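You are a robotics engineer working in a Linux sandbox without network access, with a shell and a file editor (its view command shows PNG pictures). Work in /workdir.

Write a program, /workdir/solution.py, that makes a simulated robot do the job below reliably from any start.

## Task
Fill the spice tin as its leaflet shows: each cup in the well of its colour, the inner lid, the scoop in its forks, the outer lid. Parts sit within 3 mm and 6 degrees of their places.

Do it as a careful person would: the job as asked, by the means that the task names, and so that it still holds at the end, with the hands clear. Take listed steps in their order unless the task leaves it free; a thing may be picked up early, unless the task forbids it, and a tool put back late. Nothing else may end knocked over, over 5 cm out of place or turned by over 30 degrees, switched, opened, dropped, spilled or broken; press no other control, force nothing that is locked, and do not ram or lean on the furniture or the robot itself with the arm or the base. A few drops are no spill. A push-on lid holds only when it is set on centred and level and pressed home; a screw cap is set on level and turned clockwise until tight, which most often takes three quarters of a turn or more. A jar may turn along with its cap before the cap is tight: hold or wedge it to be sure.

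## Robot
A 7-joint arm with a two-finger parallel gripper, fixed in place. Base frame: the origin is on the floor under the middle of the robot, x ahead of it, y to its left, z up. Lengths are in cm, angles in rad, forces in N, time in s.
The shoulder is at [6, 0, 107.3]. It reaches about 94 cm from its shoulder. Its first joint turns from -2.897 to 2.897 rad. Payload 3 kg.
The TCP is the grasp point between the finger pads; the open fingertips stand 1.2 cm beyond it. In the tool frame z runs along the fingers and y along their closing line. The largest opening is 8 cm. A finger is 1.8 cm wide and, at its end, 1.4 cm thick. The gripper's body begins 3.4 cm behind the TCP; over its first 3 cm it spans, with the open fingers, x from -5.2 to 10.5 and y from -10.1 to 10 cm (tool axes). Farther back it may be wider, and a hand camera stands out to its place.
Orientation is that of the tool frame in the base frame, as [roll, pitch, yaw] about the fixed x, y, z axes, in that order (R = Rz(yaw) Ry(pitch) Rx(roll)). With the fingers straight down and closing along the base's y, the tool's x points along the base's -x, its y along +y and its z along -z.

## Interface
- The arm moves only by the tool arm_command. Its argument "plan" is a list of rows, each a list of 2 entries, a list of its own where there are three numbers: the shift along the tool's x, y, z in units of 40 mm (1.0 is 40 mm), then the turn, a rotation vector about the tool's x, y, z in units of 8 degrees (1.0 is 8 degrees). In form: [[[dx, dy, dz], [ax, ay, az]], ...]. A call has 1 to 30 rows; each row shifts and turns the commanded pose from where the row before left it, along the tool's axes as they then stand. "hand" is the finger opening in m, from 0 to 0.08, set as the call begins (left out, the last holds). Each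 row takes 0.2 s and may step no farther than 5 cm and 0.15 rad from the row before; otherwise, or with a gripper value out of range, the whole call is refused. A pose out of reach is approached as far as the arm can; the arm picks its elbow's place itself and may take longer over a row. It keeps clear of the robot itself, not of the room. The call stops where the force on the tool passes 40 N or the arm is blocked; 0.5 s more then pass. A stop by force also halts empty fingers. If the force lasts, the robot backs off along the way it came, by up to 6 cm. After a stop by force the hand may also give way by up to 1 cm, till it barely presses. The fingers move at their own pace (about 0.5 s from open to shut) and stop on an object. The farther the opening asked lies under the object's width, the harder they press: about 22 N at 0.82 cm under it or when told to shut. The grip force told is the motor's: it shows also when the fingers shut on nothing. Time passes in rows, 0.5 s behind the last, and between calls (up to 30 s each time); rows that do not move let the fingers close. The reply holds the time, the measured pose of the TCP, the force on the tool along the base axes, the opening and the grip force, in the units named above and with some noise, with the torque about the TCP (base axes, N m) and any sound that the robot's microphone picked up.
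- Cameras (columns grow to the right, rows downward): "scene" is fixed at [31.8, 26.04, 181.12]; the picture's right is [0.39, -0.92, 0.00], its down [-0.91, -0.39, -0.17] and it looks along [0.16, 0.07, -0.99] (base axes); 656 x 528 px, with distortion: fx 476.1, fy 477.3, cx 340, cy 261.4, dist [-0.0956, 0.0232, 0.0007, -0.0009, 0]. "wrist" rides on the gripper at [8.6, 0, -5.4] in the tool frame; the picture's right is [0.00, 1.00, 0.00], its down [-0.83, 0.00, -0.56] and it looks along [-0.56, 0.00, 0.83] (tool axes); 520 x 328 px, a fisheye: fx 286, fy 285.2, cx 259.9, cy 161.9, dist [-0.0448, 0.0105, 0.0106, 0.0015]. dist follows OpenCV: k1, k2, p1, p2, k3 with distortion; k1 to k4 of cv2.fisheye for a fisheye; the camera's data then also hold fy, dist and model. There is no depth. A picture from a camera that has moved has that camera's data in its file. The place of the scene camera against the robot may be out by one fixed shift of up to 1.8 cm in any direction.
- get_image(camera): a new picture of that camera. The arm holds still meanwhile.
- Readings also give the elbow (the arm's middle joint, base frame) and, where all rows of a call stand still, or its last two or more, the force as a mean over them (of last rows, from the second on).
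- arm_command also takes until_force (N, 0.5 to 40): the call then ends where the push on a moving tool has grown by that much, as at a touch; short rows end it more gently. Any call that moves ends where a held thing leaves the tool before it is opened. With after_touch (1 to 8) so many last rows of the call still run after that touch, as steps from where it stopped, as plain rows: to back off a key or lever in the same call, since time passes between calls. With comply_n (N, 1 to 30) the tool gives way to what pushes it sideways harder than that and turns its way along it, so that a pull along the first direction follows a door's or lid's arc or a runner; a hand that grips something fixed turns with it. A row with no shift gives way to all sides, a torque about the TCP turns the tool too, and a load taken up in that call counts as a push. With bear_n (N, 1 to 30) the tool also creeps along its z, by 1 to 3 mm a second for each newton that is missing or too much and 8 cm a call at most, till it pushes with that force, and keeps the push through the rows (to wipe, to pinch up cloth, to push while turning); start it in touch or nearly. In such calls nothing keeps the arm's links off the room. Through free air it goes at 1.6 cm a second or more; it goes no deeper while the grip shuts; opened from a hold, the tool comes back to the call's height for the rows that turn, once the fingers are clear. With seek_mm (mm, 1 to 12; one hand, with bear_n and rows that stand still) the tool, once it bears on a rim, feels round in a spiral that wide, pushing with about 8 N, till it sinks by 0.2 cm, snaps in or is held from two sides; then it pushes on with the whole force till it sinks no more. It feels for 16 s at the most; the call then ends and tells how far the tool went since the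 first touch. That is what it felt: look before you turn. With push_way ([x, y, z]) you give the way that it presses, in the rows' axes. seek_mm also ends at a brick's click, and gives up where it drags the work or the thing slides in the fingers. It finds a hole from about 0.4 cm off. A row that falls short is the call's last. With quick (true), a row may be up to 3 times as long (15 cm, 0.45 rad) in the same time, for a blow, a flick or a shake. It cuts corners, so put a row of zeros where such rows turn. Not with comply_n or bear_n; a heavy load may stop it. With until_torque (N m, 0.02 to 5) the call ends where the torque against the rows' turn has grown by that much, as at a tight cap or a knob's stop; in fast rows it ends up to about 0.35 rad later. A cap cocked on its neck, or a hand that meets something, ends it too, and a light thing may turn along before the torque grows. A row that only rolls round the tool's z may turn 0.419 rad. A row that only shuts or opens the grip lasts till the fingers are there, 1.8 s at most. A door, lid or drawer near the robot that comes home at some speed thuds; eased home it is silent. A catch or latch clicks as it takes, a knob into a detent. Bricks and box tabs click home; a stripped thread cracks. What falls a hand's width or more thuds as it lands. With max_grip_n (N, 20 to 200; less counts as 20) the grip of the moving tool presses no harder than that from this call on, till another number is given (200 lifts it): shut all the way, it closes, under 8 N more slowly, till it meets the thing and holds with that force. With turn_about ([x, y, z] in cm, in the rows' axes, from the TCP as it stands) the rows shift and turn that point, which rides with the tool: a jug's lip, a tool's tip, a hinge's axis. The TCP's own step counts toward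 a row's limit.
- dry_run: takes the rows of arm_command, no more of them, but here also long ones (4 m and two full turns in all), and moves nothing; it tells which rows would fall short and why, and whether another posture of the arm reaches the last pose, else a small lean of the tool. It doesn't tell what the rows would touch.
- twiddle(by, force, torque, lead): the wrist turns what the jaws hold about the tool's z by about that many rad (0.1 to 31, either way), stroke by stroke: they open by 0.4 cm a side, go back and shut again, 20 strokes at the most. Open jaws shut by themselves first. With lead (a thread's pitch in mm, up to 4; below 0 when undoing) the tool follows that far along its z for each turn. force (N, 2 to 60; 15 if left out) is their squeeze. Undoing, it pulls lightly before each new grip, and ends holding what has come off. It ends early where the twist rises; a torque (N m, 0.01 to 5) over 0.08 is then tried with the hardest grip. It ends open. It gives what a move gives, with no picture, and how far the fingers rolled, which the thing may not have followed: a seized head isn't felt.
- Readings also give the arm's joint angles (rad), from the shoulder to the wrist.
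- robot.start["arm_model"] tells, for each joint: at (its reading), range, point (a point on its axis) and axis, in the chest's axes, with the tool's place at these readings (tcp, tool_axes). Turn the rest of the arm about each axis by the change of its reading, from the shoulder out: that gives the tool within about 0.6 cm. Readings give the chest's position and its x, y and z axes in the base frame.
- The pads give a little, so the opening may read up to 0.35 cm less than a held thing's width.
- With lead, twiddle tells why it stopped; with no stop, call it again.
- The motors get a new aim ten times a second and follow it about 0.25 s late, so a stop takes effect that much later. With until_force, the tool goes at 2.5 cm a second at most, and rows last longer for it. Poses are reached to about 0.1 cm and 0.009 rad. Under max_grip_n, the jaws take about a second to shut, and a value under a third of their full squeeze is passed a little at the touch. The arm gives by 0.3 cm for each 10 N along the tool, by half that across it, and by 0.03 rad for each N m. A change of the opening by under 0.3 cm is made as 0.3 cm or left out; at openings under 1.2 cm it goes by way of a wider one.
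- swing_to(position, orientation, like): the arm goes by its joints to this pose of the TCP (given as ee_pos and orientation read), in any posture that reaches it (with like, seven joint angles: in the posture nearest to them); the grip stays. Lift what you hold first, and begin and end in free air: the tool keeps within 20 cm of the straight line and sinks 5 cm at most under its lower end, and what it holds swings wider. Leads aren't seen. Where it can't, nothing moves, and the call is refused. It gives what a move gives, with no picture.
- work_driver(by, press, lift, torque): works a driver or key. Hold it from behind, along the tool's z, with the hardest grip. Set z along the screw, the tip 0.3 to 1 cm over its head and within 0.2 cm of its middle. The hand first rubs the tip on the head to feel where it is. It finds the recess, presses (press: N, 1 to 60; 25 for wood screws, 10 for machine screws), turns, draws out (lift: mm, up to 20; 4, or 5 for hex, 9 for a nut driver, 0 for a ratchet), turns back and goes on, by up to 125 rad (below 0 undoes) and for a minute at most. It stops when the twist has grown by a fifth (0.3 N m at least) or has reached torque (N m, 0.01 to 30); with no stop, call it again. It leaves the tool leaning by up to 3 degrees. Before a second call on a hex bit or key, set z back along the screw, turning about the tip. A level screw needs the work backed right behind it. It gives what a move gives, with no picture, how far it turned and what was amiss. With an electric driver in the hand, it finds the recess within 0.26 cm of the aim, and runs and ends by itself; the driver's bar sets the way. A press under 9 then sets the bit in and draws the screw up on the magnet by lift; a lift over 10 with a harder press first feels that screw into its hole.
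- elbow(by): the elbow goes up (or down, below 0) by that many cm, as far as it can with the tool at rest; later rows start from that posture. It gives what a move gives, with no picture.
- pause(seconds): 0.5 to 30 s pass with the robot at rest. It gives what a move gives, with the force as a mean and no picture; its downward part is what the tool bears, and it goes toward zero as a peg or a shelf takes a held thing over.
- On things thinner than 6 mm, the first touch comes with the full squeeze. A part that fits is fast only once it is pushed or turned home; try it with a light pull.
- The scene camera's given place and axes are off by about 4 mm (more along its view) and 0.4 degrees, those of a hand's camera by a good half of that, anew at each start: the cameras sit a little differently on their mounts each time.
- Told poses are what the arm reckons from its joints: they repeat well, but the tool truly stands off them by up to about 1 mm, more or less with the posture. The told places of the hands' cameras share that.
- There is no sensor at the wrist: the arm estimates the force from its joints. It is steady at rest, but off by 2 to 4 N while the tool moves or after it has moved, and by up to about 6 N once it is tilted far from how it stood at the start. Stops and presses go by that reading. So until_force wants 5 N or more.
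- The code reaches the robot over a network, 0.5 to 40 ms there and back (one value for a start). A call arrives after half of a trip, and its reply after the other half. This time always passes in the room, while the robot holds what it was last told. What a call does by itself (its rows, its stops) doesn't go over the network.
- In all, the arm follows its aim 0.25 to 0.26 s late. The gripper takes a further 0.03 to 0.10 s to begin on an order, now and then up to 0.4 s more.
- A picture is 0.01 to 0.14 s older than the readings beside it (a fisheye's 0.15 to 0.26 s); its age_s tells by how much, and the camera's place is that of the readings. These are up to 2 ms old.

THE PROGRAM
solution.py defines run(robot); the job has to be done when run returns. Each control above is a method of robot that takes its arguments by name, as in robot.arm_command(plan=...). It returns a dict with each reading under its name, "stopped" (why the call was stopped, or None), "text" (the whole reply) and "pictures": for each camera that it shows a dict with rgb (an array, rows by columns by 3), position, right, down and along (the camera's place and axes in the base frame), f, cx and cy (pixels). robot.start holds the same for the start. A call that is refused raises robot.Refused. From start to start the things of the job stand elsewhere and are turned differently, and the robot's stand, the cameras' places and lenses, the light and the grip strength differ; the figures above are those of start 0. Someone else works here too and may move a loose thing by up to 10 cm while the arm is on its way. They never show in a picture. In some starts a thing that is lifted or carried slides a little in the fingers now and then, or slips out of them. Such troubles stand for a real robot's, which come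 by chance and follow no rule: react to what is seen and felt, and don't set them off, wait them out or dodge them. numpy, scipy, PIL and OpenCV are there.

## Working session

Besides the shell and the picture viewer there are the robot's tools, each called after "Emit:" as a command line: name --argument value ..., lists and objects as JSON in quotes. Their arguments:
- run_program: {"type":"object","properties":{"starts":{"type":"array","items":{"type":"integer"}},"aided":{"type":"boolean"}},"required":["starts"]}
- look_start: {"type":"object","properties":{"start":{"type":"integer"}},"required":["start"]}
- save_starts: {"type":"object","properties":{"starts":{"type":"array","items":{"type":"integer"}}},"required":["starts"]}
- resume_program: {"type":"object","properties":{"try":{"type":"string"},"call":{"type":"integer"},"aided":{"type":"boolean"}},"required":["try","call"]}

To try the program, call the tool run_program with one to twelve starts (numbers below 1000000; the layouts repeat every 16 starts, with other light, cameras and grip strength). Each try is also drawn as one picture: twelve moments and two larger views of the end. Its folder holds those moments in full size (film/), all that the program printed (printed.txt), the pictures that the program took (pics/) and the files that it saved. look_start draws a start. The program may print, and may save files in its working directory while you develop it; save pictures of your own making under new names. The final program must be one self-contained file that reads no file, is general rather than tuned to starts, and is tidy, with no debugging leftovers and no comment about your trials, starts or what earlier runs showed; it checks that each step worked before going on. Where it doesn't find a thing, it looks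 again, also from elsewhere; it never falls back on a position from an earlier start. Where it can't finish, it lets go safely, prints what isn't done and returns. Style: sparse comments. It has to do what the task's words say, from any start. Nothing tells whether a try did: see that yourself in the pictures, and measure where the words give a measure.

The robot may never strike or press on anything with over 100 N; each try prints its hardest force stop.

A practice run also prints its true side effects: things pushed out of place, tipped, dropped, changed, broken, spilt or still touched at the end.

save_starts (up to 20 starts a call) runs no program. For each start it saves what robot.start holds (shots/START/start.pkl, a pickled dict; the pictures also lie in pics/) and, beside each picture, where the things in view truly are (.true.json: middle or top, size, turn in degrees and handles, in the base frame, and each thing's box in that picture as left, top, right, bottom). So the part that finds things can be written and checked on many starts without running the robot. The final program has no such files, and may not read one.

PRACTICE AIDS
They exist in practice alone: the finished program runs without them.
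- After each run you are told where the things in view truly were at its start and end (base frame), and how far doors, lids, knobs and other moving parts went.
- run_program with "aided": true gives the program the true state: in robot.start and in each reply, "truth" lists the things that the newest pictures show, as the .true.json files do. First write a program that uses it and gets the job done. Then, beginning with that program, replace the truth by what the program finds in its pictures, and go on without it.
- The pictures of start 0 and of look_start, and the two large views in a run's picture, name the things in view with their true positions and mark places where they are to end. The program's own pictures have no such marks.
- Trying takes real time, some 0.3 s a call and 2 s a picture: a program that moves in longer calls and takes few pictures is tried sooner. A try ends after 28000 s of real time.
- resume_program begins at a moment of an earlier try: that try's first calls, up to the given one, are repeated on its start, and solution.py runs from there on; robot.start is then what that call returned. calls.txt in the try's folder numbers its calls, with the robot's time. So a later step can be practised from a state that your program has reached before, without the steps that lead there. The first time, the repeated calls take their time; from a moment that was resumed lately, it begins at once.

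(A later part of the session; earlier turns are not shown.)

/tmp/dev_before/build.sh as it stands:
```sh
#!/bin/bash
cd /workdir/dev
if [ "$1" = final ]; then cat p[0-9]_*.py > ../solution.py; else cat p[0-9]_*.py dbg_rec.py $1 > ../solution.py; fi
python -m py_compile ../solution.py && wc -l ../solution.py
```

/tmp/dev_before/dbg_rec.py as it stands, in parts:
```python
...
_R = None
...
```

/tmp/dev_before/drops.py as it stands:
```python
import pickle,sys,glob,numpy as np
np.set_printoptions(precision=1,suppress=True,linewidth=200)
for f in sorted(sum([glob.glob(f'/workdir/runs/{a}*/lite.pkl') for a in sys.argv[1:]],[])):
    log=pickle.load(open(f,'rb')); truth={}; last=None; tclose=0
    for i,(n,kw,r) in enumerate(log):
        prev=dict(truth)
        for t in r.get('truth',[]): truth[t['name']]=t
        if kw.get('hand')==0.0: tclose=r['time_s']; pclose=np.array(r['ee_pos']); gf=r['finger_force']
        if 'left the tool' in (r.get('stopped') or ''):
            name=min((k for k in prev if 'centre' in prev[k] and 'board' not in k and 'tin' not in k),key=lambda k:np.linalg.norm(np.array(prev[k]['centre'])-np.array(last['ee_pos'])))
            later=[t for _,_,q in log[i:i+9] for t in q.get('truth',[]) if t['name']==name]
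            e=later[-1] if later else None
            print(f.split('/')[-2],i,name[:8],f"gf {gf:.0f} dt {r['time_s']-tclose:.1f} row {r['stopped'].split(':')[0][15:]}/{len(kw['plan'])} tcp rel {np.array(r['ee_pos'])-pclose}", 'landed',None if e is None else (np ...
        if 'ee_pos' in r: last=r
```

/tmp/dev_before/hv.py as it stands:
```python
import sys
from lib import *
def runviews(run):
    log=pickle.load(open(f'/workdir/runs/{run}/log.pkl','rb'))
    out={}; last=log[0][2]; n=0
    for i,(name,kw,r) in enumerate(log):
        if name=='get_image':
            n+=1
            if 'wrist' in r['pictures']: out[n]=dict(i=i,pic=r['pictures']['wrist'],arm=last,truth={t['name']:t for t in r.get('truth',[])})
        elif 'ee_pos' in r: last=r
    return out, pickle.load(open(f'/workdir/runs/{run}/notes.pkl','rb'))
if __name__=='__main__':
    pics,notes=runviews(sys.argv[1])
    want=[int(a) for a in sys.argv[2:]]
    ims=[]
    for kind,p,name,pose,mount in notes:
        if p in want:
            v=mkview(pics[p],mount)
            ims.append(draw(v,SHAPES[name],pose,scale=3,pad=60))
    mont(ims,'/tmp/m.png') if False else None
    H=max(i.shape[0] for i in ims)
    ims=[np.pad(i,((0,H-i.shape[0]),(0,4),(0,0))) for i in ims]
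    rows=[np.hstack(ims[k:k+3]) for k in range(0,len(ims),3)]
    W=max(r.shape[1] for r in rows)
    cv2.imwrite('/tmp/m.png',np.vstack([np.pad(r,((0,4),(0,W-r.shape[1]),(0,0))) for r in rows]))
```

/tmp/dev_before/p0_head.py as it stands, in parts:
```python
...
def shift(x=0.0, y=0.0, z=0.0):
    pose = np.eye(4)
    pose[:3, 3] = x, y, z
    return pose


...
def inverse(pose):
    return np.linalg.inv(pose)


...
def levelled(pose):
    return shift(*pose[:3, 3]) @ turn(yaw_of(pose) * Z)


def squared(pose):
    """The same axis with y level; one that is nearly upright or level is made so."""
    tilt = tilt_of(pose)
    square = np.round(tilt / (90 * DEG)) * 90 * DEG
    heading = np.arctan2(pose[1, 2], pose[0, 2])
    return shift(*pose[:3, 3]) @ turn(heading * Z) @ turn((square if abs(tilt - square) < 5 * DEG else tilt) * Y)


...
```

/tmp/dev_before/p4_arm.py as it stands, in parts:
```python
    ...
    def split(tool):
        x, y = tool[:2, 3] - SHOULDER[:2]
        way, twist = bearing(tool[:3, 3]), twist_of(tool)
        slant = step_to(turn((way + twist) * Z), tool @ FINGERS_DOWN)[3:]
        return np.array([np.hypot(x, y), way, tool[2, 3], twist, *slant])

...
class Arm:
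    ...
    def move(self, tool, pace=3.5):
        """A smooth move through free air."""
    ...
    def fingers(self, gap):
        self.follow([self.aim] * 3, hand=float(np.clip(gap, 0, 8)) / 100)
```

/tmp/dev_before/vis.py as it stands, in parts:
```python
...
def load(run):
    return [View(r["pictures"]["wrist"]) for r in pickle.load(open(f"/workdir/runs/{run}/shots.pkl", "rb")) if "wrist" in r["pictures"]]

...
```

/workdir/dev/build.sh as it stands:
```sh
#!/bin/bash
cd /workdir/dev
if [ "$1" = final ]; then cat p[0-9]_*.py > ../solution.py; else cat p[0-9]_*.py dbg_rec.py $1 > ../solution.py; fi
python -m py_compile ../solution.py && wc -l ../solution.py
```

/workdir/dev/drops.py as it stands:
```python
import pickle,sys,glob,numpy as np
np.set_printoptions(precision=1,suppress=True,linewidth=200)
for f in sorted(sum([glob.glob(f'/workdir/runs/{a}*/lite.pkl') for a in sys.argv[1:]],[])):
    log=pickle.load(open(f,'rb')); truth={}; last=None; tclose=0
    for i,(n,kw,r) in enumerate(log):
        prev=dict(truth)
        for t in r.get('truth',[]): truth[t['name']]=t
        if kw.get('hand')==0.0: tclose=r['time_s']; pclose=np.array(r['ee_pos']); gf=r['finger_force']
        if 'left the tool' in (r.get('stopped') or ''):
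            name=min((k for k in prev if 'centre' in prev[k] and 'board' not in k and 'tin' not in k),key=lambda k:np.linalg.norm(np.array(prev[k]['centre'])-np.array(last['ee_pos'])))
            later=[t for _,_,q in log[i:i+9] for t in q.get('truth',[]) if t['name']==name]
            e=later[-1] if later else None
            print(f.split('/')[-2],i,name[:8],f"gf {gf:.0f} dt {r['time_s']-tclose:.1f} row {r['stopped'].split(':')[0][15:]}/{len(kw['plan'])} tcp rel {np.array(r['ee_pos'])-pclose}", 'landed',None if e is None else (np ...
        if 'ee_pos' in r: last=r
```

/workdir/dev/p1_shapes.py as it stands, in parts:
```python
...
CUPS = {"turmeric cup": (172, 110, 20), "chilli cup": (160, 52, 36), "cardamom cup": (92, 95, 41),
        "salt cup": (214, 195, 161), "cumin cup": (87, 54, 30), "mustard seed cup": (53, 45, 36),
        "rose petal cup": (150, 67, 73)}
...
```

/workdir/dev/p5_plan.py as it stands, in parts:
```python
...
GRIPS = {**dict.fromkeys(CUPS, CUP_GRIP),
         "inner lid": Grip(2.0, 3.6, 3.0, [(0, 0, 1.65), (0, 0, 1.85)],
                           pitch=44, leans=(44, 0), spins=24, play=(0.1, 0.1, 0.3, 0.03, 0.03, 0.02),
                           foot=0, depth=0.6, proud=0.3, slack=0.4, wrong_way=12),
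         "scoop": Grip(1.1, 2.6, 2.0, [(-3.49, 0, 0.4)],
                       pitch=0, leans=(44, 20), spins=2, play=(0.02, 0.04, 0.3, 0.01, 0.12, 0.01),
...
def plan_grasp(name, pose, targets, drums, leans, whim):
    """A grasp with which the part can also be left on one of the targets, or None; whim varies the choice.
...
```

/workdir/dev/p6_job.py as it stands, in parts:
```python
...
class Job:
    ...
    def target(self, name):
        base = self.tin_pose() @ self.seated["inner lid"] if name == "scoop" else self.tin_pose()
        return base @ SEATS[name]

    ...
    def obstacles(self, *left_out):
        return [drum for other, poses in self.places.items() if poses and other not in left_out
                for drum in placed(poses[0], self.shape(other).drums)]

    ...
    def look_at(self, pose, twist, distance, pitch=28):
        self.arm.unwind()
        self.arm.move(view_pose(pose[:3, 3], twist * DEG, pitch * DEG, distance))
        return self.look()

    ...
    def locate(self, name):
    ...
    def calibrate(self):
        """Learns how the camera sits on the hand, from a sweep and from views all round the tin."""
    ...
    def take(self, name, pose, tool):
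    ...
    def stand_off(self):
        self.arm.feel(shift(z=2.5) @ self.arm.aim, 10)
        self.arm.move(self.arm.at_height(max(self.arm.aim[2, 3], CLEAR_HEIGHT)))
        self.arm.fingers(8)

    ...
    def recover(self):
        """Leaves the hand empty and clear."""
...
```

View /tmp/m.png

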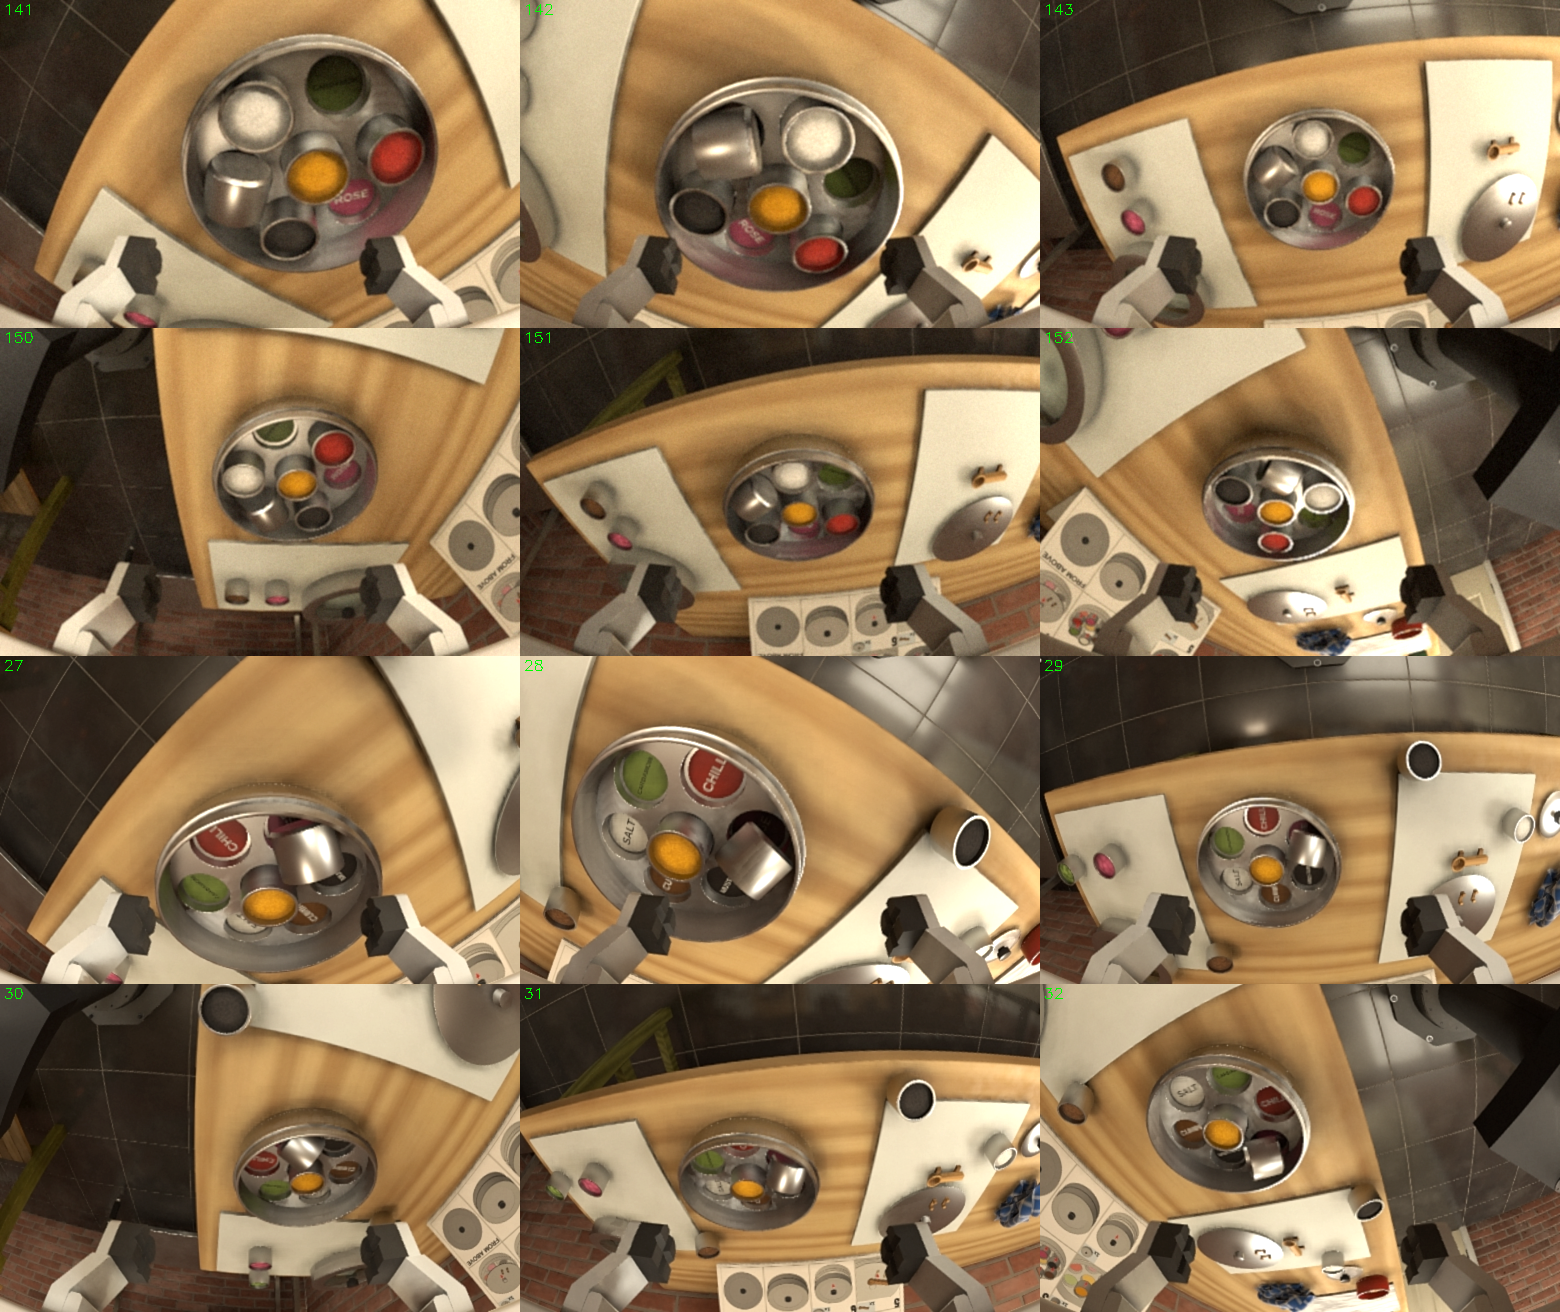

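```bash
cd /workdir/dev && python drops.py 01 02 032 033 034 2>&1 | cut -c1-170; ls ../runs | grep -cE "^0(1[2-9]|2[0-9]|3[0-9])"; cat lib.py | head -70; cat t57.py; ls -la fallen.pkl; ls -la ../runs/*/log.pkl | awk '{print $5,$9}' | grep -E "03[0-4]|02[0-9]"
```

```text
019_start0 98 turmeric gf 22 dt 8.7 row 9/10 tcp rel [-2.1 21.8  2.2] landed (array([ 0. , -0.2]), 76.2, 0)
020_start0 74 turmeric gf 22 dt 1.8 row 7/10 tcp rel [-0.   0.1  6. ] landed (array([-35.8, 116.7]), 1.8, 0)
020_start5 204 chilli c gf 39 dt 1.6 row 5/10 tcp rel [-0.1 -0.   5. ] landed (array([ 0.2, -0.8]), 76.3, 168)
022_start35 323 wooden s gf 30 dt 2.0 row 8/10 tcp rel [0.1 0.1 6.6] landed (array([ 0.2, -0.1]), 75.9, 0)
023_start38 69 wooden s gf 27 dt 5.0 row 9/23 tcp rel [10.2 -8.2  6.7] landed (array([-0.7,  2. ]), 75.3, 0)
024_start44 173 turmeric gf 31 dt 2.1 row 8/9 tcp rel [-0.   0.   5.6] landed (array([-0.6, -0.1]), 76.6, 0)
028_start44 138 outer li gf 31 dt 2.6 row 10/12 tcp rel [0.  0.  8.5] landed (array([0.2, 0.1]), 77.7, 0)
029_start44 114 salt cup gf 31 dt 2.0 row 8/10 tcp rel [0.  0.  6.4] landed (array([-89.3, 159.3]), 2.3, 90)
029_start53 64 chilli c gf 27 dt 1.5 row 5/9 tcp rel [-0.  0.  5.] landed (array([0.2, 0.4]), 76.6, 0)
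029_start53 81 chilli c gf 27 dt 1.6 row 5/9 tcp rel [-0. -0.  5.] landed (array([-0.6, -0.5]), 76.6, 0)
029_start53 278 salt cup gf 27 dt 1.6 row 5/9 tcp rel [-0.  -0.   4.9] landed (array([ 0.2, -0.1]), 76.6, 0)
032_start56 257 inner li gf 24 dt 2.3 row 8/10 tcp rel [-0.   0.   6.5] landed (array([ 0.2, -0. ]), 76.0, 0)
032_start58 209 rose pet gf 22 dt 1.6 row 6/10 tcp rel [0.  0.  5.2] landed (array([-2.7, -0.6]), 75.8, 0)
032_start58 256 inner li gf 23 dt 2.1 row 5/10 tcp rel [0.  0.  5.1] landed (array([ 0.1, -0. ]), 76.0, 0)
032_start60 36 turmeric gf 34 dt 1.9 row 7/9 tcp rel [0.  0.1 5.5] landed (array([-0.,  0.]), 76.6, 0)
033_start33 86 inner li gf 25 dt 2.0 row 5/10 tcp rel [-0.   0.   4.9] landed (array([ 0.3, -0.2]), 78.5, 18)
034_start38 37 turmeric gf 27 dt 4.1 row 6/14 tcp rel [-5.   8.2  5.5] landed (array([ 2. , -3.2]), 76.3, 17)
99
import glob as _g, os as _os
for _f in sorted(_g.glob("/workdir/dev/p[0-9]_*.py")):
    exec(compile(open(_f).read(), _f, "exec"))
from data import *
from mont import mont
def tool_of(r): return shift(*r["ee_pos"]) @ turn(Rotation.from_euler("xyz", r["orientation"]).as_rotvec())
def mkview(s, mount):
    v = View(s["pic"], mount, placed(tool_of(s["arm"]), finger_drums(s["arm"]["finger_gap"]))); v.rgb = s["pic"]["rgb"]; return v
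def draw(v, shape, pose, scale=3, crop=True, gain=1.0, pad=20):
    im = cv2.resize(np.clip(v.rgb[..., ::-1] * float(gain), 0, 255).astype(np.uint8), None, fx=scale, fy=scale, interpolation=cv2.INTER_CUBIC)
    P, _ = v.outline(shape, pose)
    if not len(P): return im[:10,:10]
    uv = (v.project(P) + 0.5) * scale - 0.5
    for u in uv: cv2.circle(im, tuple(np.round(u * 16).astype(int)), 16, (0, 255, 255), -1, cv2.LINE_AA, 4)
    if crop:
        lo = np.maximum(uv.min(0) - pad, 0).astype(int); hi = (uv.max(0) + pad).astype(int)
        im = im[lo[1]:hi[1], lo[0]:hi[0]]
    return im
def tinpose(t): return shift(*t["centre"][:2], t["foot_top_z"][0]) @ turn(t["yaw"] * DEG * Z)
KINDS = {"round spice tin": tin({}), **{("wooden spice scoop" if n == "scoop" else n): k for n, k in SHAPES.items()}}
def truepose(t):
    n = t["name"]; yaw = turn(t["yaw"] * DEG * Z)
    if n.endswith("cup"): return shift(*t["centre"]) @ shift(z=1.8)
    if "scoop" in n: return shift(*t["centre"]) @ yaw @ shift(2.21)
    return shift(*t["centre"]) @ shift(z=-t["size"][2] / 2) @ yaw
import os; os.environ['OMP_NUM_THREADS']='1'; os.environ['OPENBLAS_NUM_THREADS']='1'
from hv import *
import time
from multiprocessing import Pool
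CASES=[('030_start32',(38,39),'outer lid'),('030_start33',(17,18),'inner lid'),('030_start34',(46,47),'outer lid'),('030_start35',(52,53),'outer lid'),('030_start37',(38,39),'outer lid'),('030_start36',(30,31),'scoop'),('030_start36',(46,47),'scoop'),
 ('031_start39',(18,19,20),'turmeric cup'),('031_start39',(21,22,23),'turmeric cup'),('031_start40',(24,25,26),'turmeric cup'),('031_start40',(27,28,29),'turmeric cup'),('031_start41',(24,25,26),'chilli cup'),('031_start41',(27,28,29),'chilli cup'),('031_start38',(97,98,99),'rose petal cup')]
def ev(c):
    run,ps,name=c; pics,notes=runviews(run); mount=notes[-1][4]
    views=[mkview(pics[p],mount) for p in ps]; T={}
    for p in range(1,ps[-1]+1): T.update(pics[p]['truth'])
    t=T['wooden spice scoop' if name=='scoop' else name]; sh=SHAPES[name]; t0=time.time()
    poses=spot_fallen(sh,views,shift(t['centre'][0]+1.5,t['centre'][1]-1,sh.level))
    seated={n:SEATS[n] for n in CUPS if n in T and n!=name and T[n]['centre'][2]==76.2 and np.linalg.norm(np.subtract(T[n]['centre'],T['round spice tin']['centre']))<7}
    drums=placed(tinpose(T['round spice tin']),tin(seated).drums)
    if name in CUPS: poses=[p for p in poses if not within(drums,apply(p,-1.8*Z),1)]
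    def err(p):
        c=apply(p,[0,0,-1.8] if name in CUPS else [-2.21,0,0] if name=='scoop' else [0,0,t['size'][2]/2])
        return f"d {np.linalg.norm(c-t['centre']):.2f} tilt {tilt_of(p)/DEG:.0f}/{t['tilt']}"
    s=f"{run} {ps} {name} {time.time()-t0:.0f}s: "+" ; ".join(err(p) for p in poses[:3])
    if poses:
        p=confirm(sh,poses[0],views); s+=" => "+("NONE" if p is None else err(p)+f" score {fit(sh,p,views,[1e-3]*6,reaches=(1.5,)).score:.2f}")
    return s
if __name__=='__main__':
    with Pool(2) as p:
        for s in p.imap(ev,CASES): print(s,flush=True)
-rw-r--r-- 1 agent agent 49688183 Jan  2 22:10 fallen.pkl
75027589 ../runs/019_start0/log.pkl
73238796 ../runs/020_start0/log.pkl
63682875 ../runs/020_start5/log.pkl
109574260 ../runs/021_start12/log.pkl
36913668 ../runs/021_start14/log.pkl
62040338 ../runs/021_start21/log.pkl
50309173 ../runs/022_start32/log.pkl
53452082 ../runs/022_start33/log.pkl
58703018 ../runs/022_start34/log.pkl
60279130 ../runs/022_start35/log.pkl
130406654 ../runs/022_start36/log.pkl
68223943 ../runs/022_start37/log.pkl
69973361 ../runs/022_start38/log.pkl
52411572 ../runs/022_start39/log.pkl
30898872 ../runs/023_start35/log.pkl
26204825 ../runs/023_start36/log.pkl
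28341794 ../runs/023_start38/log.pkl
33546474 ../runs/023_start40/log.pkl
50246835 ../runs/024_start40/log.pkl
49219977 ../runs/024_start41/log.pkl
49247690 ../runs/024_start42/log.pkl
56007198 ../runs/024_start43/log.pkl
32522247 ../runs/024_start44/log.pkl
51860416 ../runs/024_start45/log.pkl
50811781 ../runs/024_start46/log.pkl
54004163 ../runs/024_start47/log.pkl
24986814 ../runs/026_start38/log.pkl
27065006 ../runs/026_start42/log.pkl
27566888 ../runs/026_start44/log.pkl
68857139 ../runs/027_start38/log.pkl
51132097 ../runs/027_start42/log.pkl
38076076 ../runs/027_start44/log.pkl
39300466 ../runs/028_start38/log.pkl
48233088 ../runs/028_start42/log.pkl
50775201 ../runs/028_start44/log.pkl
71246196 ../runs/029_start44/log.pkl
50311078 ../runs/029_start48/log.pkl
53410280 ../runs/029_start49/log.pkl
51821791 ../runs/029_start50/log.pkl
58643070 ../runs/029_start51/log.pkl
49229262 ../runs/029_start52/log.pkl
48924290 ../runs/029_start53/log.pkl
49244282 ../runs/029_start54/log.pkl
51509158 ../runs/030_start32/log.pkl
32728077 ../runs/030_start33/log.pkl
54159138 ../runs/030_start34/log.pkl
44859899 ../runs/030_start35/log.pkl
37508604 ../runs/030_start36/log.pkl
37535047 ../runs/030_start37/log.pkl
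73670864 ../runs/031_start38/log.pkl
44121174 ../runs/031_start39/log.pkl
53434304 ../runs/031_start40/log.pkl
41052110 ../runs/031_start41/log.pkl
49225339 ../runs/032_start55/log.pkl
54491610 ../runs/032_start56/log.pkl
49228427 ../runs/032_start57/log.pkl
53976505 ../runs/032_start58/log.pkl
51850424 ../runs/032_start59/log.pkl
51334303 ../runs/032_start60/log.pkl
49253808 ../runs/032_start61/log.pkl
50292268 ../runs/032_start62/log.pkl
30322801 ../runs/033_start32/log.pkl
50132111 ../runs/033_start33/log.pkl
37071444 ../runs/033_start34/log.pkl
38135425 ../runs/033_start35/log.pkl
31889571 ../runs/033_start37/log.pkl
97066284 ../runs/034_start38/log.pkl
47206580 ../runs/034_start39/log.pkl
109944735 ../runs/034_start40/log.pkl
48885903 ../runs/034_start41/log.pkl
```

```bash
cd /workdir/dev && cat > t60.py <<'E'
import pickle,sys,glob,numpy as np
from scipy.spatial.transform import Rotation as R
np.set_printoptions(precision=1,suppress=True,linewidth=200)
for f in sorted(glob.glob('/workdir/runs/*/l[io][tg]*.pkl')):
    if f.endswith('log.pkl') and glob.glob(f.replace('log.pkl','lite.pkl')): continue
    try: log=pickle.load(open(f,'rb'))
    except Exception: continue
    truth={}; last=None
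    for i,(n,kw,r) in enumerate(log):
        prev=dict(truth)
        for t in r.get('truth',[]): truth[t['name']]=t
        if kw.get('hand')==0.0: rc=r
        if 'left the tool' in (r.get('stopped') or ''):
            name=min((k for k in prev if 'centre' in prev[k] and 'board' not in k and 'tin' not in k),key=lambda k:np.linalg.norm(np.array(prev[k]['centre'])-np.array(last['ee_pos'])))
            if 'cup' not in name: continue
            later=[t for _,_,q in log[i:i+60] for t in q.get('truth',[]) if t['name']==name][:3]
            z=R.from_euler('xyz',rc['orientation']).as_matrix()[:,2]
            print(f.split('/')[-2],i,name[:8],'was',prev[name]['centre'],prev[name]['tilt'],'tcp-c',np.array(rc['ee_pos'])-prev[name]['centre'],f"lean {np.degrees(np.arccos(-z[2])):.0f} gf {rc['finger_force']:.0f} gap after {r['finger_gap']:.1f} dz {r['ee_pos'][2]-rc['ee_pos'][2]:.1f}",[(t['centre'],t['tilt']) for t in later[:2]])
        if 'ee_pos' in r: last=r
E
python t60.py; cat ../runs/020_start0/printed.txt | head; cat topple.py
```

```text
008_start0 93 chilli c was [43.2, 41.5, 76.6] 0 tcp-c [0.1 0.1 1.3] lean 0 gf 22 gap after 0.0 dz 7.1 [([45.2, 41.0, 76.3], 15), ([45.3, 41.0, 76.3], 15)]
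019_start0 98 turmeric was [53.0, 28.9, 82.1] 0 tcp-c [  2.1 -21.7  -4.5] lean 0 gf 22 gap after 0.0 dz 2.2 [([53.0, 28.9, 76.2], 0), ([53.0, 28.9, 76.2], 0)]
020_start0 74 turmeric was [53.4, 4.8, 76.3] 91 tcp-c [-0.5  0.1  0.9] lean 22 gf 22 gap after 0.0 dz 6.0 [([35.0, 7.8, 5.5], 132), ([17.0, 121.7, 1.8], 0)]
020_start5 204 chilli c was [9.1, 50.3, 76.3] 166 tcp-c [0.  0.3 1.2] lean 38 gf 39 gap after 0.0 dz 5.0 [([9.3, 49.7, 76.3], 168), ([9.3, 49.7, 76.3], 168)]
024_start44 173 turmeric was [66.5, 17.1, 76.6] 0 tcp-c [ 0.4 -0.3  0.9] lean 0 gf 31 gap after 0.0 dz 5.6 [([66.3, 16.7, 76.6], 0), ([66.3, 16.7, 76.6], 0)]
029_start44 114 salt cup was [38.0, 35.4, 76.2] 14 tcp-c [-0.2 -0.3  1.4] lean 6 gf 31 gap after 0.0 dz 6.4 [([28.5, 19.9, 35.4], 177), ([40.0, -24.3, 2.3], 90)]
029_start53 64 chilli c was [11.8, 52.4, 76.6] 0 tcp-c [-0.1 -0.4  1. ] lean 0 gf 27 gap after 0.0 dz 5.0 [([11.8, 52.4, 76.6], 0), ([11.8, 52.4, 76.6], 0)]
029_start53 81 chilli c was [11.8, 52.4, 76.6] 0 tcp-c [-0.2  0.1  1.8] lean 0 gf 27 gap after 0.0 dz 5.0 [([11.0, 51.9, 76.6], 0), ([11.0, 51.9, 76.6], 0)]
029_start53 278 salt cup was [33.9, 47.2, 76.6] 0 tcp-c [-0.1  0.1  1.9] lean 0 gf 27 gap after 0.0 dz 4.9 [([34.0, 47.1, 76.6], 0), ([34.0, 47.1, 76.6], 0)]
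032_start58 209 rose pet was [54.7, 31.7, 76.3] 16 tcp-c [-0.6  0.6  1.6] lean 5 gf 22 gap after 0.0 dz 5.2 [([51.5, 31.8, 75.8], 0), ([51.5, 31.8, 75.8], 0)]
032_start60 36 turmeric was [66.4, 17.1, 76.6] 0 tcp-c [ 0.  -0.1  0.9] lean 0 gf 34 gap after 0.0 dz 5.5 [([66.4, 17.1, 76.6], 0), ([66.4, 17.1, 76.6], 0)]
034_start38 37 turmeric was [60.1, 24.0, 82.1] 0 tcp-c [ 0.   0.  -4.4] lean 1 gf 27 gap after 0.0 dz 5.5 [([57.1, 29.0, 76.3], 17), ([57.1, 29.0, 76.3], 17)]
Another try at the turmeric cup: a move was stopped (stopped in row 7: the held thing left the tool; the commanded pose is now the measured one).
Another try at the turmeric cup: a place is out of sight.
Another try at the turmeric cup: a place is out of sight.
Another try at the turmeric cup: a place is out of sight.
Stopped: the turmeric cup was not found. Not done: turmeric cup, chilli cup, cardamom cup, salt cup, cumin cup, mustard seed cup, rose petal cup, inner lid, scoop, outer lid.
cpu 158.9 pics 138 calls 322


def _work(self):
    self.arm.fingers(8)
    self.calibrate()
    for name, times in [("turmeric cup", 1), ("chilli cup", 2), ("salt cup", 1), ("mustard seed cup", 2), ("cardamom cup", 1), ("cumin cup", 1)]:
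        try:
            for k in range(times):
                pose = squared(self.locate(name)); tilt = tilt_of(pose); drums = self.obstacles(name)
                here = shift(*apply(pose, -CUP_HEIGHT / 2 * Z)[:2], underside(name, pose))
                targets = tipped(name, here, tilt + TIP)
                grasp = plan_grasp(name, pose, targets, drums, 180, 0)
                if grasp is None: break
                seat = plan_seat(name, inverse(grasp[1]) @ grasp[0], targets, drums)
                self.take(name, *grasp)
                self.set_down(seat)
        except Trouble as e:
            _say("toppling failed", e); self.recover()
        self.places[name] = [shift(*self.places[name][0][:2, 3], SHAPES[name].level)]
        _say("======== toppled", name)
        self.put(name)
Job.work = _work
```

```bash
cd /workdir/dev && cat > tiltdrop.py <<'E'


def _work(self):
    self.arm.fingers(8)
    self.calibrate()
    for name in CUPS:
        t = _R.truth[name]
        if t["tilt"] < 8: continue
        try:
            pose = squared(self.locate(name))
            grasp = plan_grasp(name, pose, [self.target(name)], self.obstacles(name), (GRIPS[name].pitch, 0), 0)
            if grasp is None: continue
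            self.take(name, *grasp)
            hold = self.load.hold
            start = self.arm.aim @ hold
            if _LEVEL:
                start = levelled(start)
                self.arm.move(shift(z=1.2) @ start @ inverse(hold), 1.5)
            self.arm.move(shift(z=4.5) @ start @ inverse(hold), 1.5)
            self.arm.fingers(6)
            self.load = None
            self.stand_off()
            self.look_at(pose, 0, 40, 20)
            e = _R.truth[name]
            print("RESULT", name, t["tilt"], "->", e["tilt"], "moved", round(float(np.linalg.norm(np.subtract(e["centre"], t["centre"]))), 1))
            self.places[name] = [shift(*e["centre"][:2], 78.4)]
        except Trouble as e:
            print("trouble", e); self.recover()
Job.work = _work
E
echo "_LEVEL = False" > lv0.py; echo "_LEVEL = True" > lv1.py; ./build.sh "tiltdrop.py lv0.py"
python - <<'E'
import pickle,glob
for f in sorted(glob.glob('/workdir/runs/0[23]*/lite.pkl')):
    run=f.split('/')[-2]
    if run[:3] not in('029','032','024','022'): continue
    log=pickle.load(open(f,'rb')); first={}
    for n,k,r in log:
        for t in r.get('truth',[]): first.setdefault(t['name'],t)
    print(run,int(run.split('start')[1])%16,[t['tilt'] for n,t in first.items() if n.endswith('cup') and t['tilt']>5])
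E
```

```text
1384 ../solution.py
022_start32 0 [17]
022_start33 1 [15, 21, 15]
022_start34 2 [17, 18]
022_start35 3 [17]
022_start36 4 [23, 16, 15]
022_start37 5 [15]
022_start38 6 []
022_start39 7 [17, 14, 15, 15]
024_start40 8 [23]
024_start41 9 [18, 16, 14]
024_start42 10 [15, 17, 15, 14, 17]
024_start43 11 [14, 23]
024_start44 12 [14]
024_start45 13 [14, 20]
024_start46 14 [17]
024_start47 15 [15, 14, 16]
029_start44 12 [14]
029_start48 0 [17]
029_start49 1 [15, 21, 15]
029_start50 2 [17, 18]
029_start51 3 [17]
029_start52 4 [23, 16, 15]
029_start53 5 [15]
029_start54 6 []
032_start55 7 [17, 14, 15, 15]
032_start56 8 [23]
032_start57 9 [18, 16, 14]
032_start58 10 [15, 17, 15, 14, 17]
032_start59 11 [14, 23]
032_start60 12 [14]
032_start61 13 [14, 20]
032_start62 14 [17]
```

Emit:
run_program --starts '[33,36,39,41,42,47]' --aided true

```text
start 33: the program ran to its end; ended at 179 s after 87 calls; force stops 0; side effects: none; picture: runs/035_start33/film.png
truly, at the start (base frame, cm): round spice tin middle [59.7, 49.6, 76.4], turned -45.0 degrees; turmeric cup middle [54.4, 24.7, 76.3], turned 99.0 degrees; chilli cup middle [22.6, 50.7, 76.4], turned 37.0 degrees; cardamom cup middle [65.4, 14.2, 76.6], turned 106.0 degrees; salt cup middle [20.5, 59.7, 76.6], turned -33.0 degrees; cumin cup middle [74.8, 45.1, 76.3], turned -20.0 degrees; mustard seed cup middle [38.8, 50.0, 76.6], turned -154.0 degrees; rose petal cup middle [70.9, 21.4, 76.6], turned -45.0 degrees; inner lid middle [47.3, 65.7, 76.0], turned 138.0 degrees; wooden spice scoop middle [33.8, 59.1, 75.9], turned -46.0 degrees; outer lid middle [79.8, 30.3, 77.7], turned -45.0 degrees
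truly, at the end (base frame, cm): round spice tin middle [59.7, 49.6, 76.4], turned -45.0 degrees; turmeric cup middle [58.3, 20.9, 77.1], turned 46.0 degrees; chilli cup middle [-15.7, 11.1, 6.9], turned -43.0 degrees; cardamom cup middle [65.4, 14.2, 76.6], turned 107.0 degrees; salt cup middle [20.5, 59.7, 76.6], turned -33.0 degrees; cumin cup middle [74.8, 45.1, 76.3], turned -20.0 degrees; mustard seed cup middle [38.8, 50.1, 76.6], turned -154.0 degrees; rose petal cup middle [70.9, 21.4, 76.6], turned -45.0 degrees; inner lid middle [47.3, 65.7, 76.0], turned 138.0 degrees; wooden spice scoop middle [33.8, 59.1, 75.9], turned -46.0 degrees; outer lid middle [79.8, 30.3, 77.7], turned -45.0 degrees; spice board middle [74.6, 25.1, 74.4], turned -45.0 degrees; spice tin leaflet middle [76.8, 74.0, 87.3], turned -41.0 degrees
RESULT turmeric cup 15 -> 90 moved 5.5
RESULT chilli cup 21 -> 91 moved 88.7
RESULT cumin cup 15 -> 15 moved 0.0
cpu 26.3 pics 25 calls 88

start 36: the program ran to its end; ended at 175 s after 87 calls; force stops 0; side effects: none; picture: runs/035_start36/film.png
truly, at the start (base frame, cm): round spice tin middle [54.2, 42.3, 76.4], turned -44.0 degrees; turmeric cup middle [56.2, 20.7, 76.6], turned -21.0 degrees; chilli cup middle [29.5, 48.7, 76.6], turned -148.0 degrees; cardamom cup middle [65.4, 0.6, 76.4], turned -39.0 degrees; salt cup middle [18.4, 60.4, 76.6], turned -151.0 degrees; cumin cup middle [63.5, 11.4, 76.6], turned 143.0 degrees; mustard seed cup middle [38.2, 47.3, 76.3], turned -133.0 degrees; rose petal cup middle [53.6, 12.4, 76.3], turned -132.0 degrees; inner lid middle [37.6, 67.0, 76.0], turned -43.0 degrees; wooden spice scoop middle [30.0, 58.4, 75.9], turned -43.0 degrees; outer lid middle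 [79.2, 24.3, 77.7], turned 64.0 degrees; spice board middle [70.1, 21.6, 74.4], turned -47.0 degrees
truly, at the end (base frame, cm): round spice tin middle [54.2, 42.3, 76.4], turned -44.0 degrees; turmeric cup middle [56.2, 20.7, 76.6], turned -21.0 degrees; chilli cup middle [29.5, 48.7, 76.6], turned -148.0 degrees; cardamom cup middle [70.0, 4.8, 77.1], turned -48.0 degrees; salt cup middle [18.4, 60.4, 76.6], turned -151.0 degrees; cumin cup middle [63.5, 11.4, 76.6], turned 143.0 degrees; mustard seed cup middle [40.9, 44.6, 75.8], turned -134.0 degrees; rose petal cup middle [53.5, 12.4, 76.3], turned -126.0 degrees; inner lid middle [37.6, 67.0, 76.0], turned -43.0 degrees; wooden spice scoop middle [30.0, 58.4, 75.9], turned -43.0 degrees; outer lid middle [79.2, 24.3, 77.7], turned 64.0 degrees; spice board middle [70.1, 21.6, 74.4], turned -47.0 degrees
RESULT cardamom cup 23 -> 90 moved 6.3
RESULT mustard seed cup 16 -> 0 moved 3.9
RESULT rose petal cup 15 -> 15 moved 0.1
cpu 28.5 pics 25 calls 88

start 39: the program ran to its end; ended at 199 s after 96 calls; force stops 0; side effects: none; picture: runs/035_start39/film.png
truly, at the start (base frame, cm): round spice tin middle [49.9, 47.0, 76.4], turned -45.0 degrees; turmeric cup middle [51.0, 18.2, 76.6], turned -148.0 degrees; chilli cup middle [12.0, 57.5, 76.3], turned 179.0 degrees; cardamom cup middle [63.6, 41.2, 76.2], turned 63.0 degrees; salt cup middle [25.6, 42.3, 76.3], turned -70.0 degrees; cumin cup middle [59.3, 25.0, 76.6], turned 20.0 degrees; mustard seed cup middle [26.6, 52.9, 76.6], turned 35.0 degrees; rose petal cup middle [54.4, 31.7, 76.3], turned 177.0 degrees; inner lid middle [36.6, 70.3, 76.0], turned 50.0 degrees; wooden spice scoop middle [27.3, 61.5, 75.9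], turned -49.0 degrees; outer lid middle [76.4, 29.6, 77.7], turned -34.0 degrees; spice board middle [67.5, 25.1, 74.4], turned -45.0 degrees
truly, at the end (base frame, cm): round spice tin middle [49.9, 47.0, 76.4], turned -45.0 degrees; turmeric cup middle [51.0, 18.2, 76.6], turned -148.0 degrees; chilli cup middle [8.6, 55.3, 75.8], turned 169.0 degrees; cardamom cup middle [67.5, 47.8, 75.8], turned 179.0 degrees; salt cup middle [26.2, 38.7, 75.8], turned -72.0 degrees; cumin cup middle [59.5, 24.7, 76.6], turned 20.0 degrees; mustard seed cup middle [26.6, 52.9, 76.6], turned 35.0 degrees; rose petal cup middle [52.7, 34.4, 76.3], turned -140.0 degrees; inner lid middle [36.6, 70.3, 76.0], turned 50.0 degrees; wooden spice scoop middle [27.3, 61.5, 75.9], turned -49.0 degrees; outer lid middle [76.4, 29.6, 77.7], turned -34.0 degrees; spice board middle [67.5, 25.1, 74.4], turned -45.0 degrees
RESULT chilli cup 17 -> 0 moved 4.1
trouble the cardamom cup has moved
RESULT salt cup 15 -> 0 moved 3.7
RESULT rose petal cup 15 -> 90 moved 3.2
cpu 31.8 pics 28 calls 97

start 41: the program ran to its end; ended at 171 s after 85 calls; force stops 0; side effects: dabba chilli on the floor; dabba mustard on the floor; picture: runs/035_start41/film.png
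truly, at the start (base frame, cm): round spice tin middle [52.0, 31.4, 76.4], turned -136.0 degrees; turmeric cup middle [65.8, 20.9, 76.6], turned 163.0 degrees; chilli cup middle [24.1, 44.7, 76.3], turned 21.0 degrees; cardamom cup middle [77.1, 5.4, 76.6], turned 148.0 degrees; salt cup middle [24.7, 57.0, 76.6], turned 35.0 degrees; cumin cup middle [72.9, 35.8, 76.3], turned -47.0 degrees; mustard seed cup middle [30.2, 37.2, 76.2], turned 3.0 degrees; rose petal cup middle [68.2, 12.2, 76.6], turned -126.0 degrees; inner lid middle [42.7, 62.4, 76.0], turned -48.0 degrees; wooden spice scoop middle [34.3, 54.5, 75.9], turned -48.0 degrees; outer lid middle [88.0, 23.4, 77.6], turned 123.0 degrees; spice board middle [37.1, 57.4, 74.7], turned -48.0 degrees
truly, at the end (base frame, cm): round spice tin middle [52.0, 31.4, 76.4], turned -136.0 degrees; turmeric cup middle [65.8, 20.9, 76.6], turned 163.0 degrees; chilli cup middle [-21.2, 44.7, 2.3], turned -84.0 degrees; cardamom cup middle [77.1, 5.4, 76.6], turned 148.0 degrees; salt cup middle [24.7, 57.0, 76.6], turned 35.0 degrees; cumin cup middle [76.5, 32.3, 77.1], turned -137.0 degrees; mustard seed cup middle [3.3, 27.5, 2.3], turned -28.0 degrees; rose petal cup middle [68.2, 12.2, 76.6], turned -126.0 degrees; inner lid middle [42.7, 62.4, 76.0], turned -48.0 degrees; wooden spice scoop middle [34.3, 54.5, 75.9], turned -48.0 degrees; outer lid middle [88.0, 23.4, 77.6], turned 123.0 degrees
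RESULT chilli cup 18 -> 90 moved 86.8
RESULT cumin cup 16 -> 90 moved 5.1
RESULT mustard seed cup 14 -> 90 moved 79.2
cpu 26.2 pics 25 calls 86

start 42: the program ran to its end; ended at 250 s after 125 calls; force stops 0; side effects: dabba chilli on the floor; picture: runs/035_start42/film.png
truly, at the start (base frame, cm): round spice tin middle [48.4, 45.5, 76.4], turned -41.0 degrees; turmeric cup middle [59.7, 37.0, 76.3], turned -127.0 degrees; chilli cup middle [14.6, 52.3, 76.3], turned -74.0 degrees; cardamom cup middle [70.2, 23.5, 76.6], turned -32.0 degrees; salt cup middle [22.0, 49.0, 76.6], turned 55.0 degrees; cumin cup middle [47.5, 19.0, 76.3], turned -96.0 degrees; mustard seed cup middle [32.4, 49.1, 76.2], turned -159.0 degrees; rose petal cup middle [54.7, 31.7, 76.3], turned 31.0 degrees; inner lid middle [33.2, 70.0, 76.0], turned -45.0 degrees; wooden spice scoop middle [25.3, 61.7, 75.9], turned -45.0 degrees; outer lid middle [81.4, 31.6, 77.6], turned 46.0 degrees; spice board middle [67.5, 25.1, 74.4], turned -45.0 degrees
truly, at the end (base frame, cm): round spice tin middle [48.4, 45.5, 76.4], turned -41.0 degrees; turmeric cup middle [63.6, 33.2, 77.1], turned -132.0 degrees; chilli cup middle [-20.8, 32.8, 1.8], turned -32.0 degrees; cardamom cup middle [70.2, 23.5, 76.6], turned -32.0 degrees; salt cup middle [22.0, 49.0, 76.6], turned 55.0 degrees; cumin cup middle [51.4, 22.8, 77.1], turned -43.0 degrees; mustard seed cup middle [35.0, 46.3, 75.8], turned -161.0 degrees; rose petal cup middle [59.1, 27.6, 77.1], turned 40.0 degrees; inner lid middle [33.2, 70.0, 76.0], turned -45.0 degrees; wooden spice scoop middle [25.3, 61.7, 75.9], turned -45.0 degrees; outer lid middle [81.4, 31.6, 77.6], turned 46.0 degrees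; spice board middle [67.5, 25.1, 74.4], turned -45.0 degrees
RESULT turmeric cup 15 -> 90 moved 5.5
RESULT chilli cup 17 -> 180 moved 84.8
RESULT cumin cup 15 -> 90 moved 5.5
RESULT mustard seed cup 14 -> 0 moved 3.8
RESULT rose petal cup 17 -> 90 moved 6.1
cpu 32.9 pics 35 calls 126

start 47: the program ran to its end; ended at 158 s after 69 calls; force stops 0; side effects: dabba salt on the floor; dabba mustard on the floor; picture: runs/035_start47/film.png
truly, at the start (base frame, cm): round spice tin middle [50.6, 20.4, 76.4], turned 11.0 degrees; turmeric cup middle [52.1, -4.0, 76.6], turned -112.0 degrees; chilli cup middle [40.4, 44.4, 76.6], turned 104.0 degrees; cardamom cup middle [33.7, -1.2, 76.6], turned 74.0 degrees; salt cup middle [32.8, 55.4, 76.3], turned -31.0 degrees; cumin cup middle [31.8, -11.3, 76.2], turned 106.0 degrees; mustard seed cup middle [33.1, 37.2, 76.3], turned -68.0 degrees; rose petal cup middle [44.7, -15.7, 76.6], turned -113.0 degrees; inner lid middle [58.9, 45.6, 76.0], turned -90.0 degrees; wooden spice scoop middle [47.4, 45.3, 75.9], turned -90.0 degrees; outer lid middle [65.9, -13.6, 77.7], turned -1.0 degrees; spice board middle [50.5, -10.0, 74.4], turned -90.0 degrees
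truly, at the end (base frame, cm): round spice tin middle [50.6, 20.4, 76.4], turned 11.0 degrees; turmeric cup middle [52.1, -4.0, 76.6], turned -112.0 degrees; chilli cup middle [40.4, 44.4, 76.6], turned 104.0 degrees; cardamom cup middle [33.7, -1.2, 76.6], turned 74.0 degrees; cumin cup middle [31.8, -11.3, 76.2], turned 106.0 degrees; mustard seed cup middle [-23.2, 43.3, 2.3], turned -65.0 degrees; rose petal cup middle [44.7, -15.7, 76.6], turned -113.0 degrees; inner lid middle [58.9, 45.6, 76.0], turned -90.0 degrees; wooden spice scoop middle [47.4, 45.3, 75.9], turned -90.0 degrees; outer lid middle [65.9, -13.6, 77.7], turned -1.0 degrees
RESULT salt cup 15 -> 90 moved 153.4
RESULT mustard seed cup 16 -> 90 moved 93.2
cpu 29.5 pics 22 calls 70
```

```bash
cd /workdir/dev && ./build.sh "tiltdrop.py lv1.py"
```

```text
1384 ../solution.py
```

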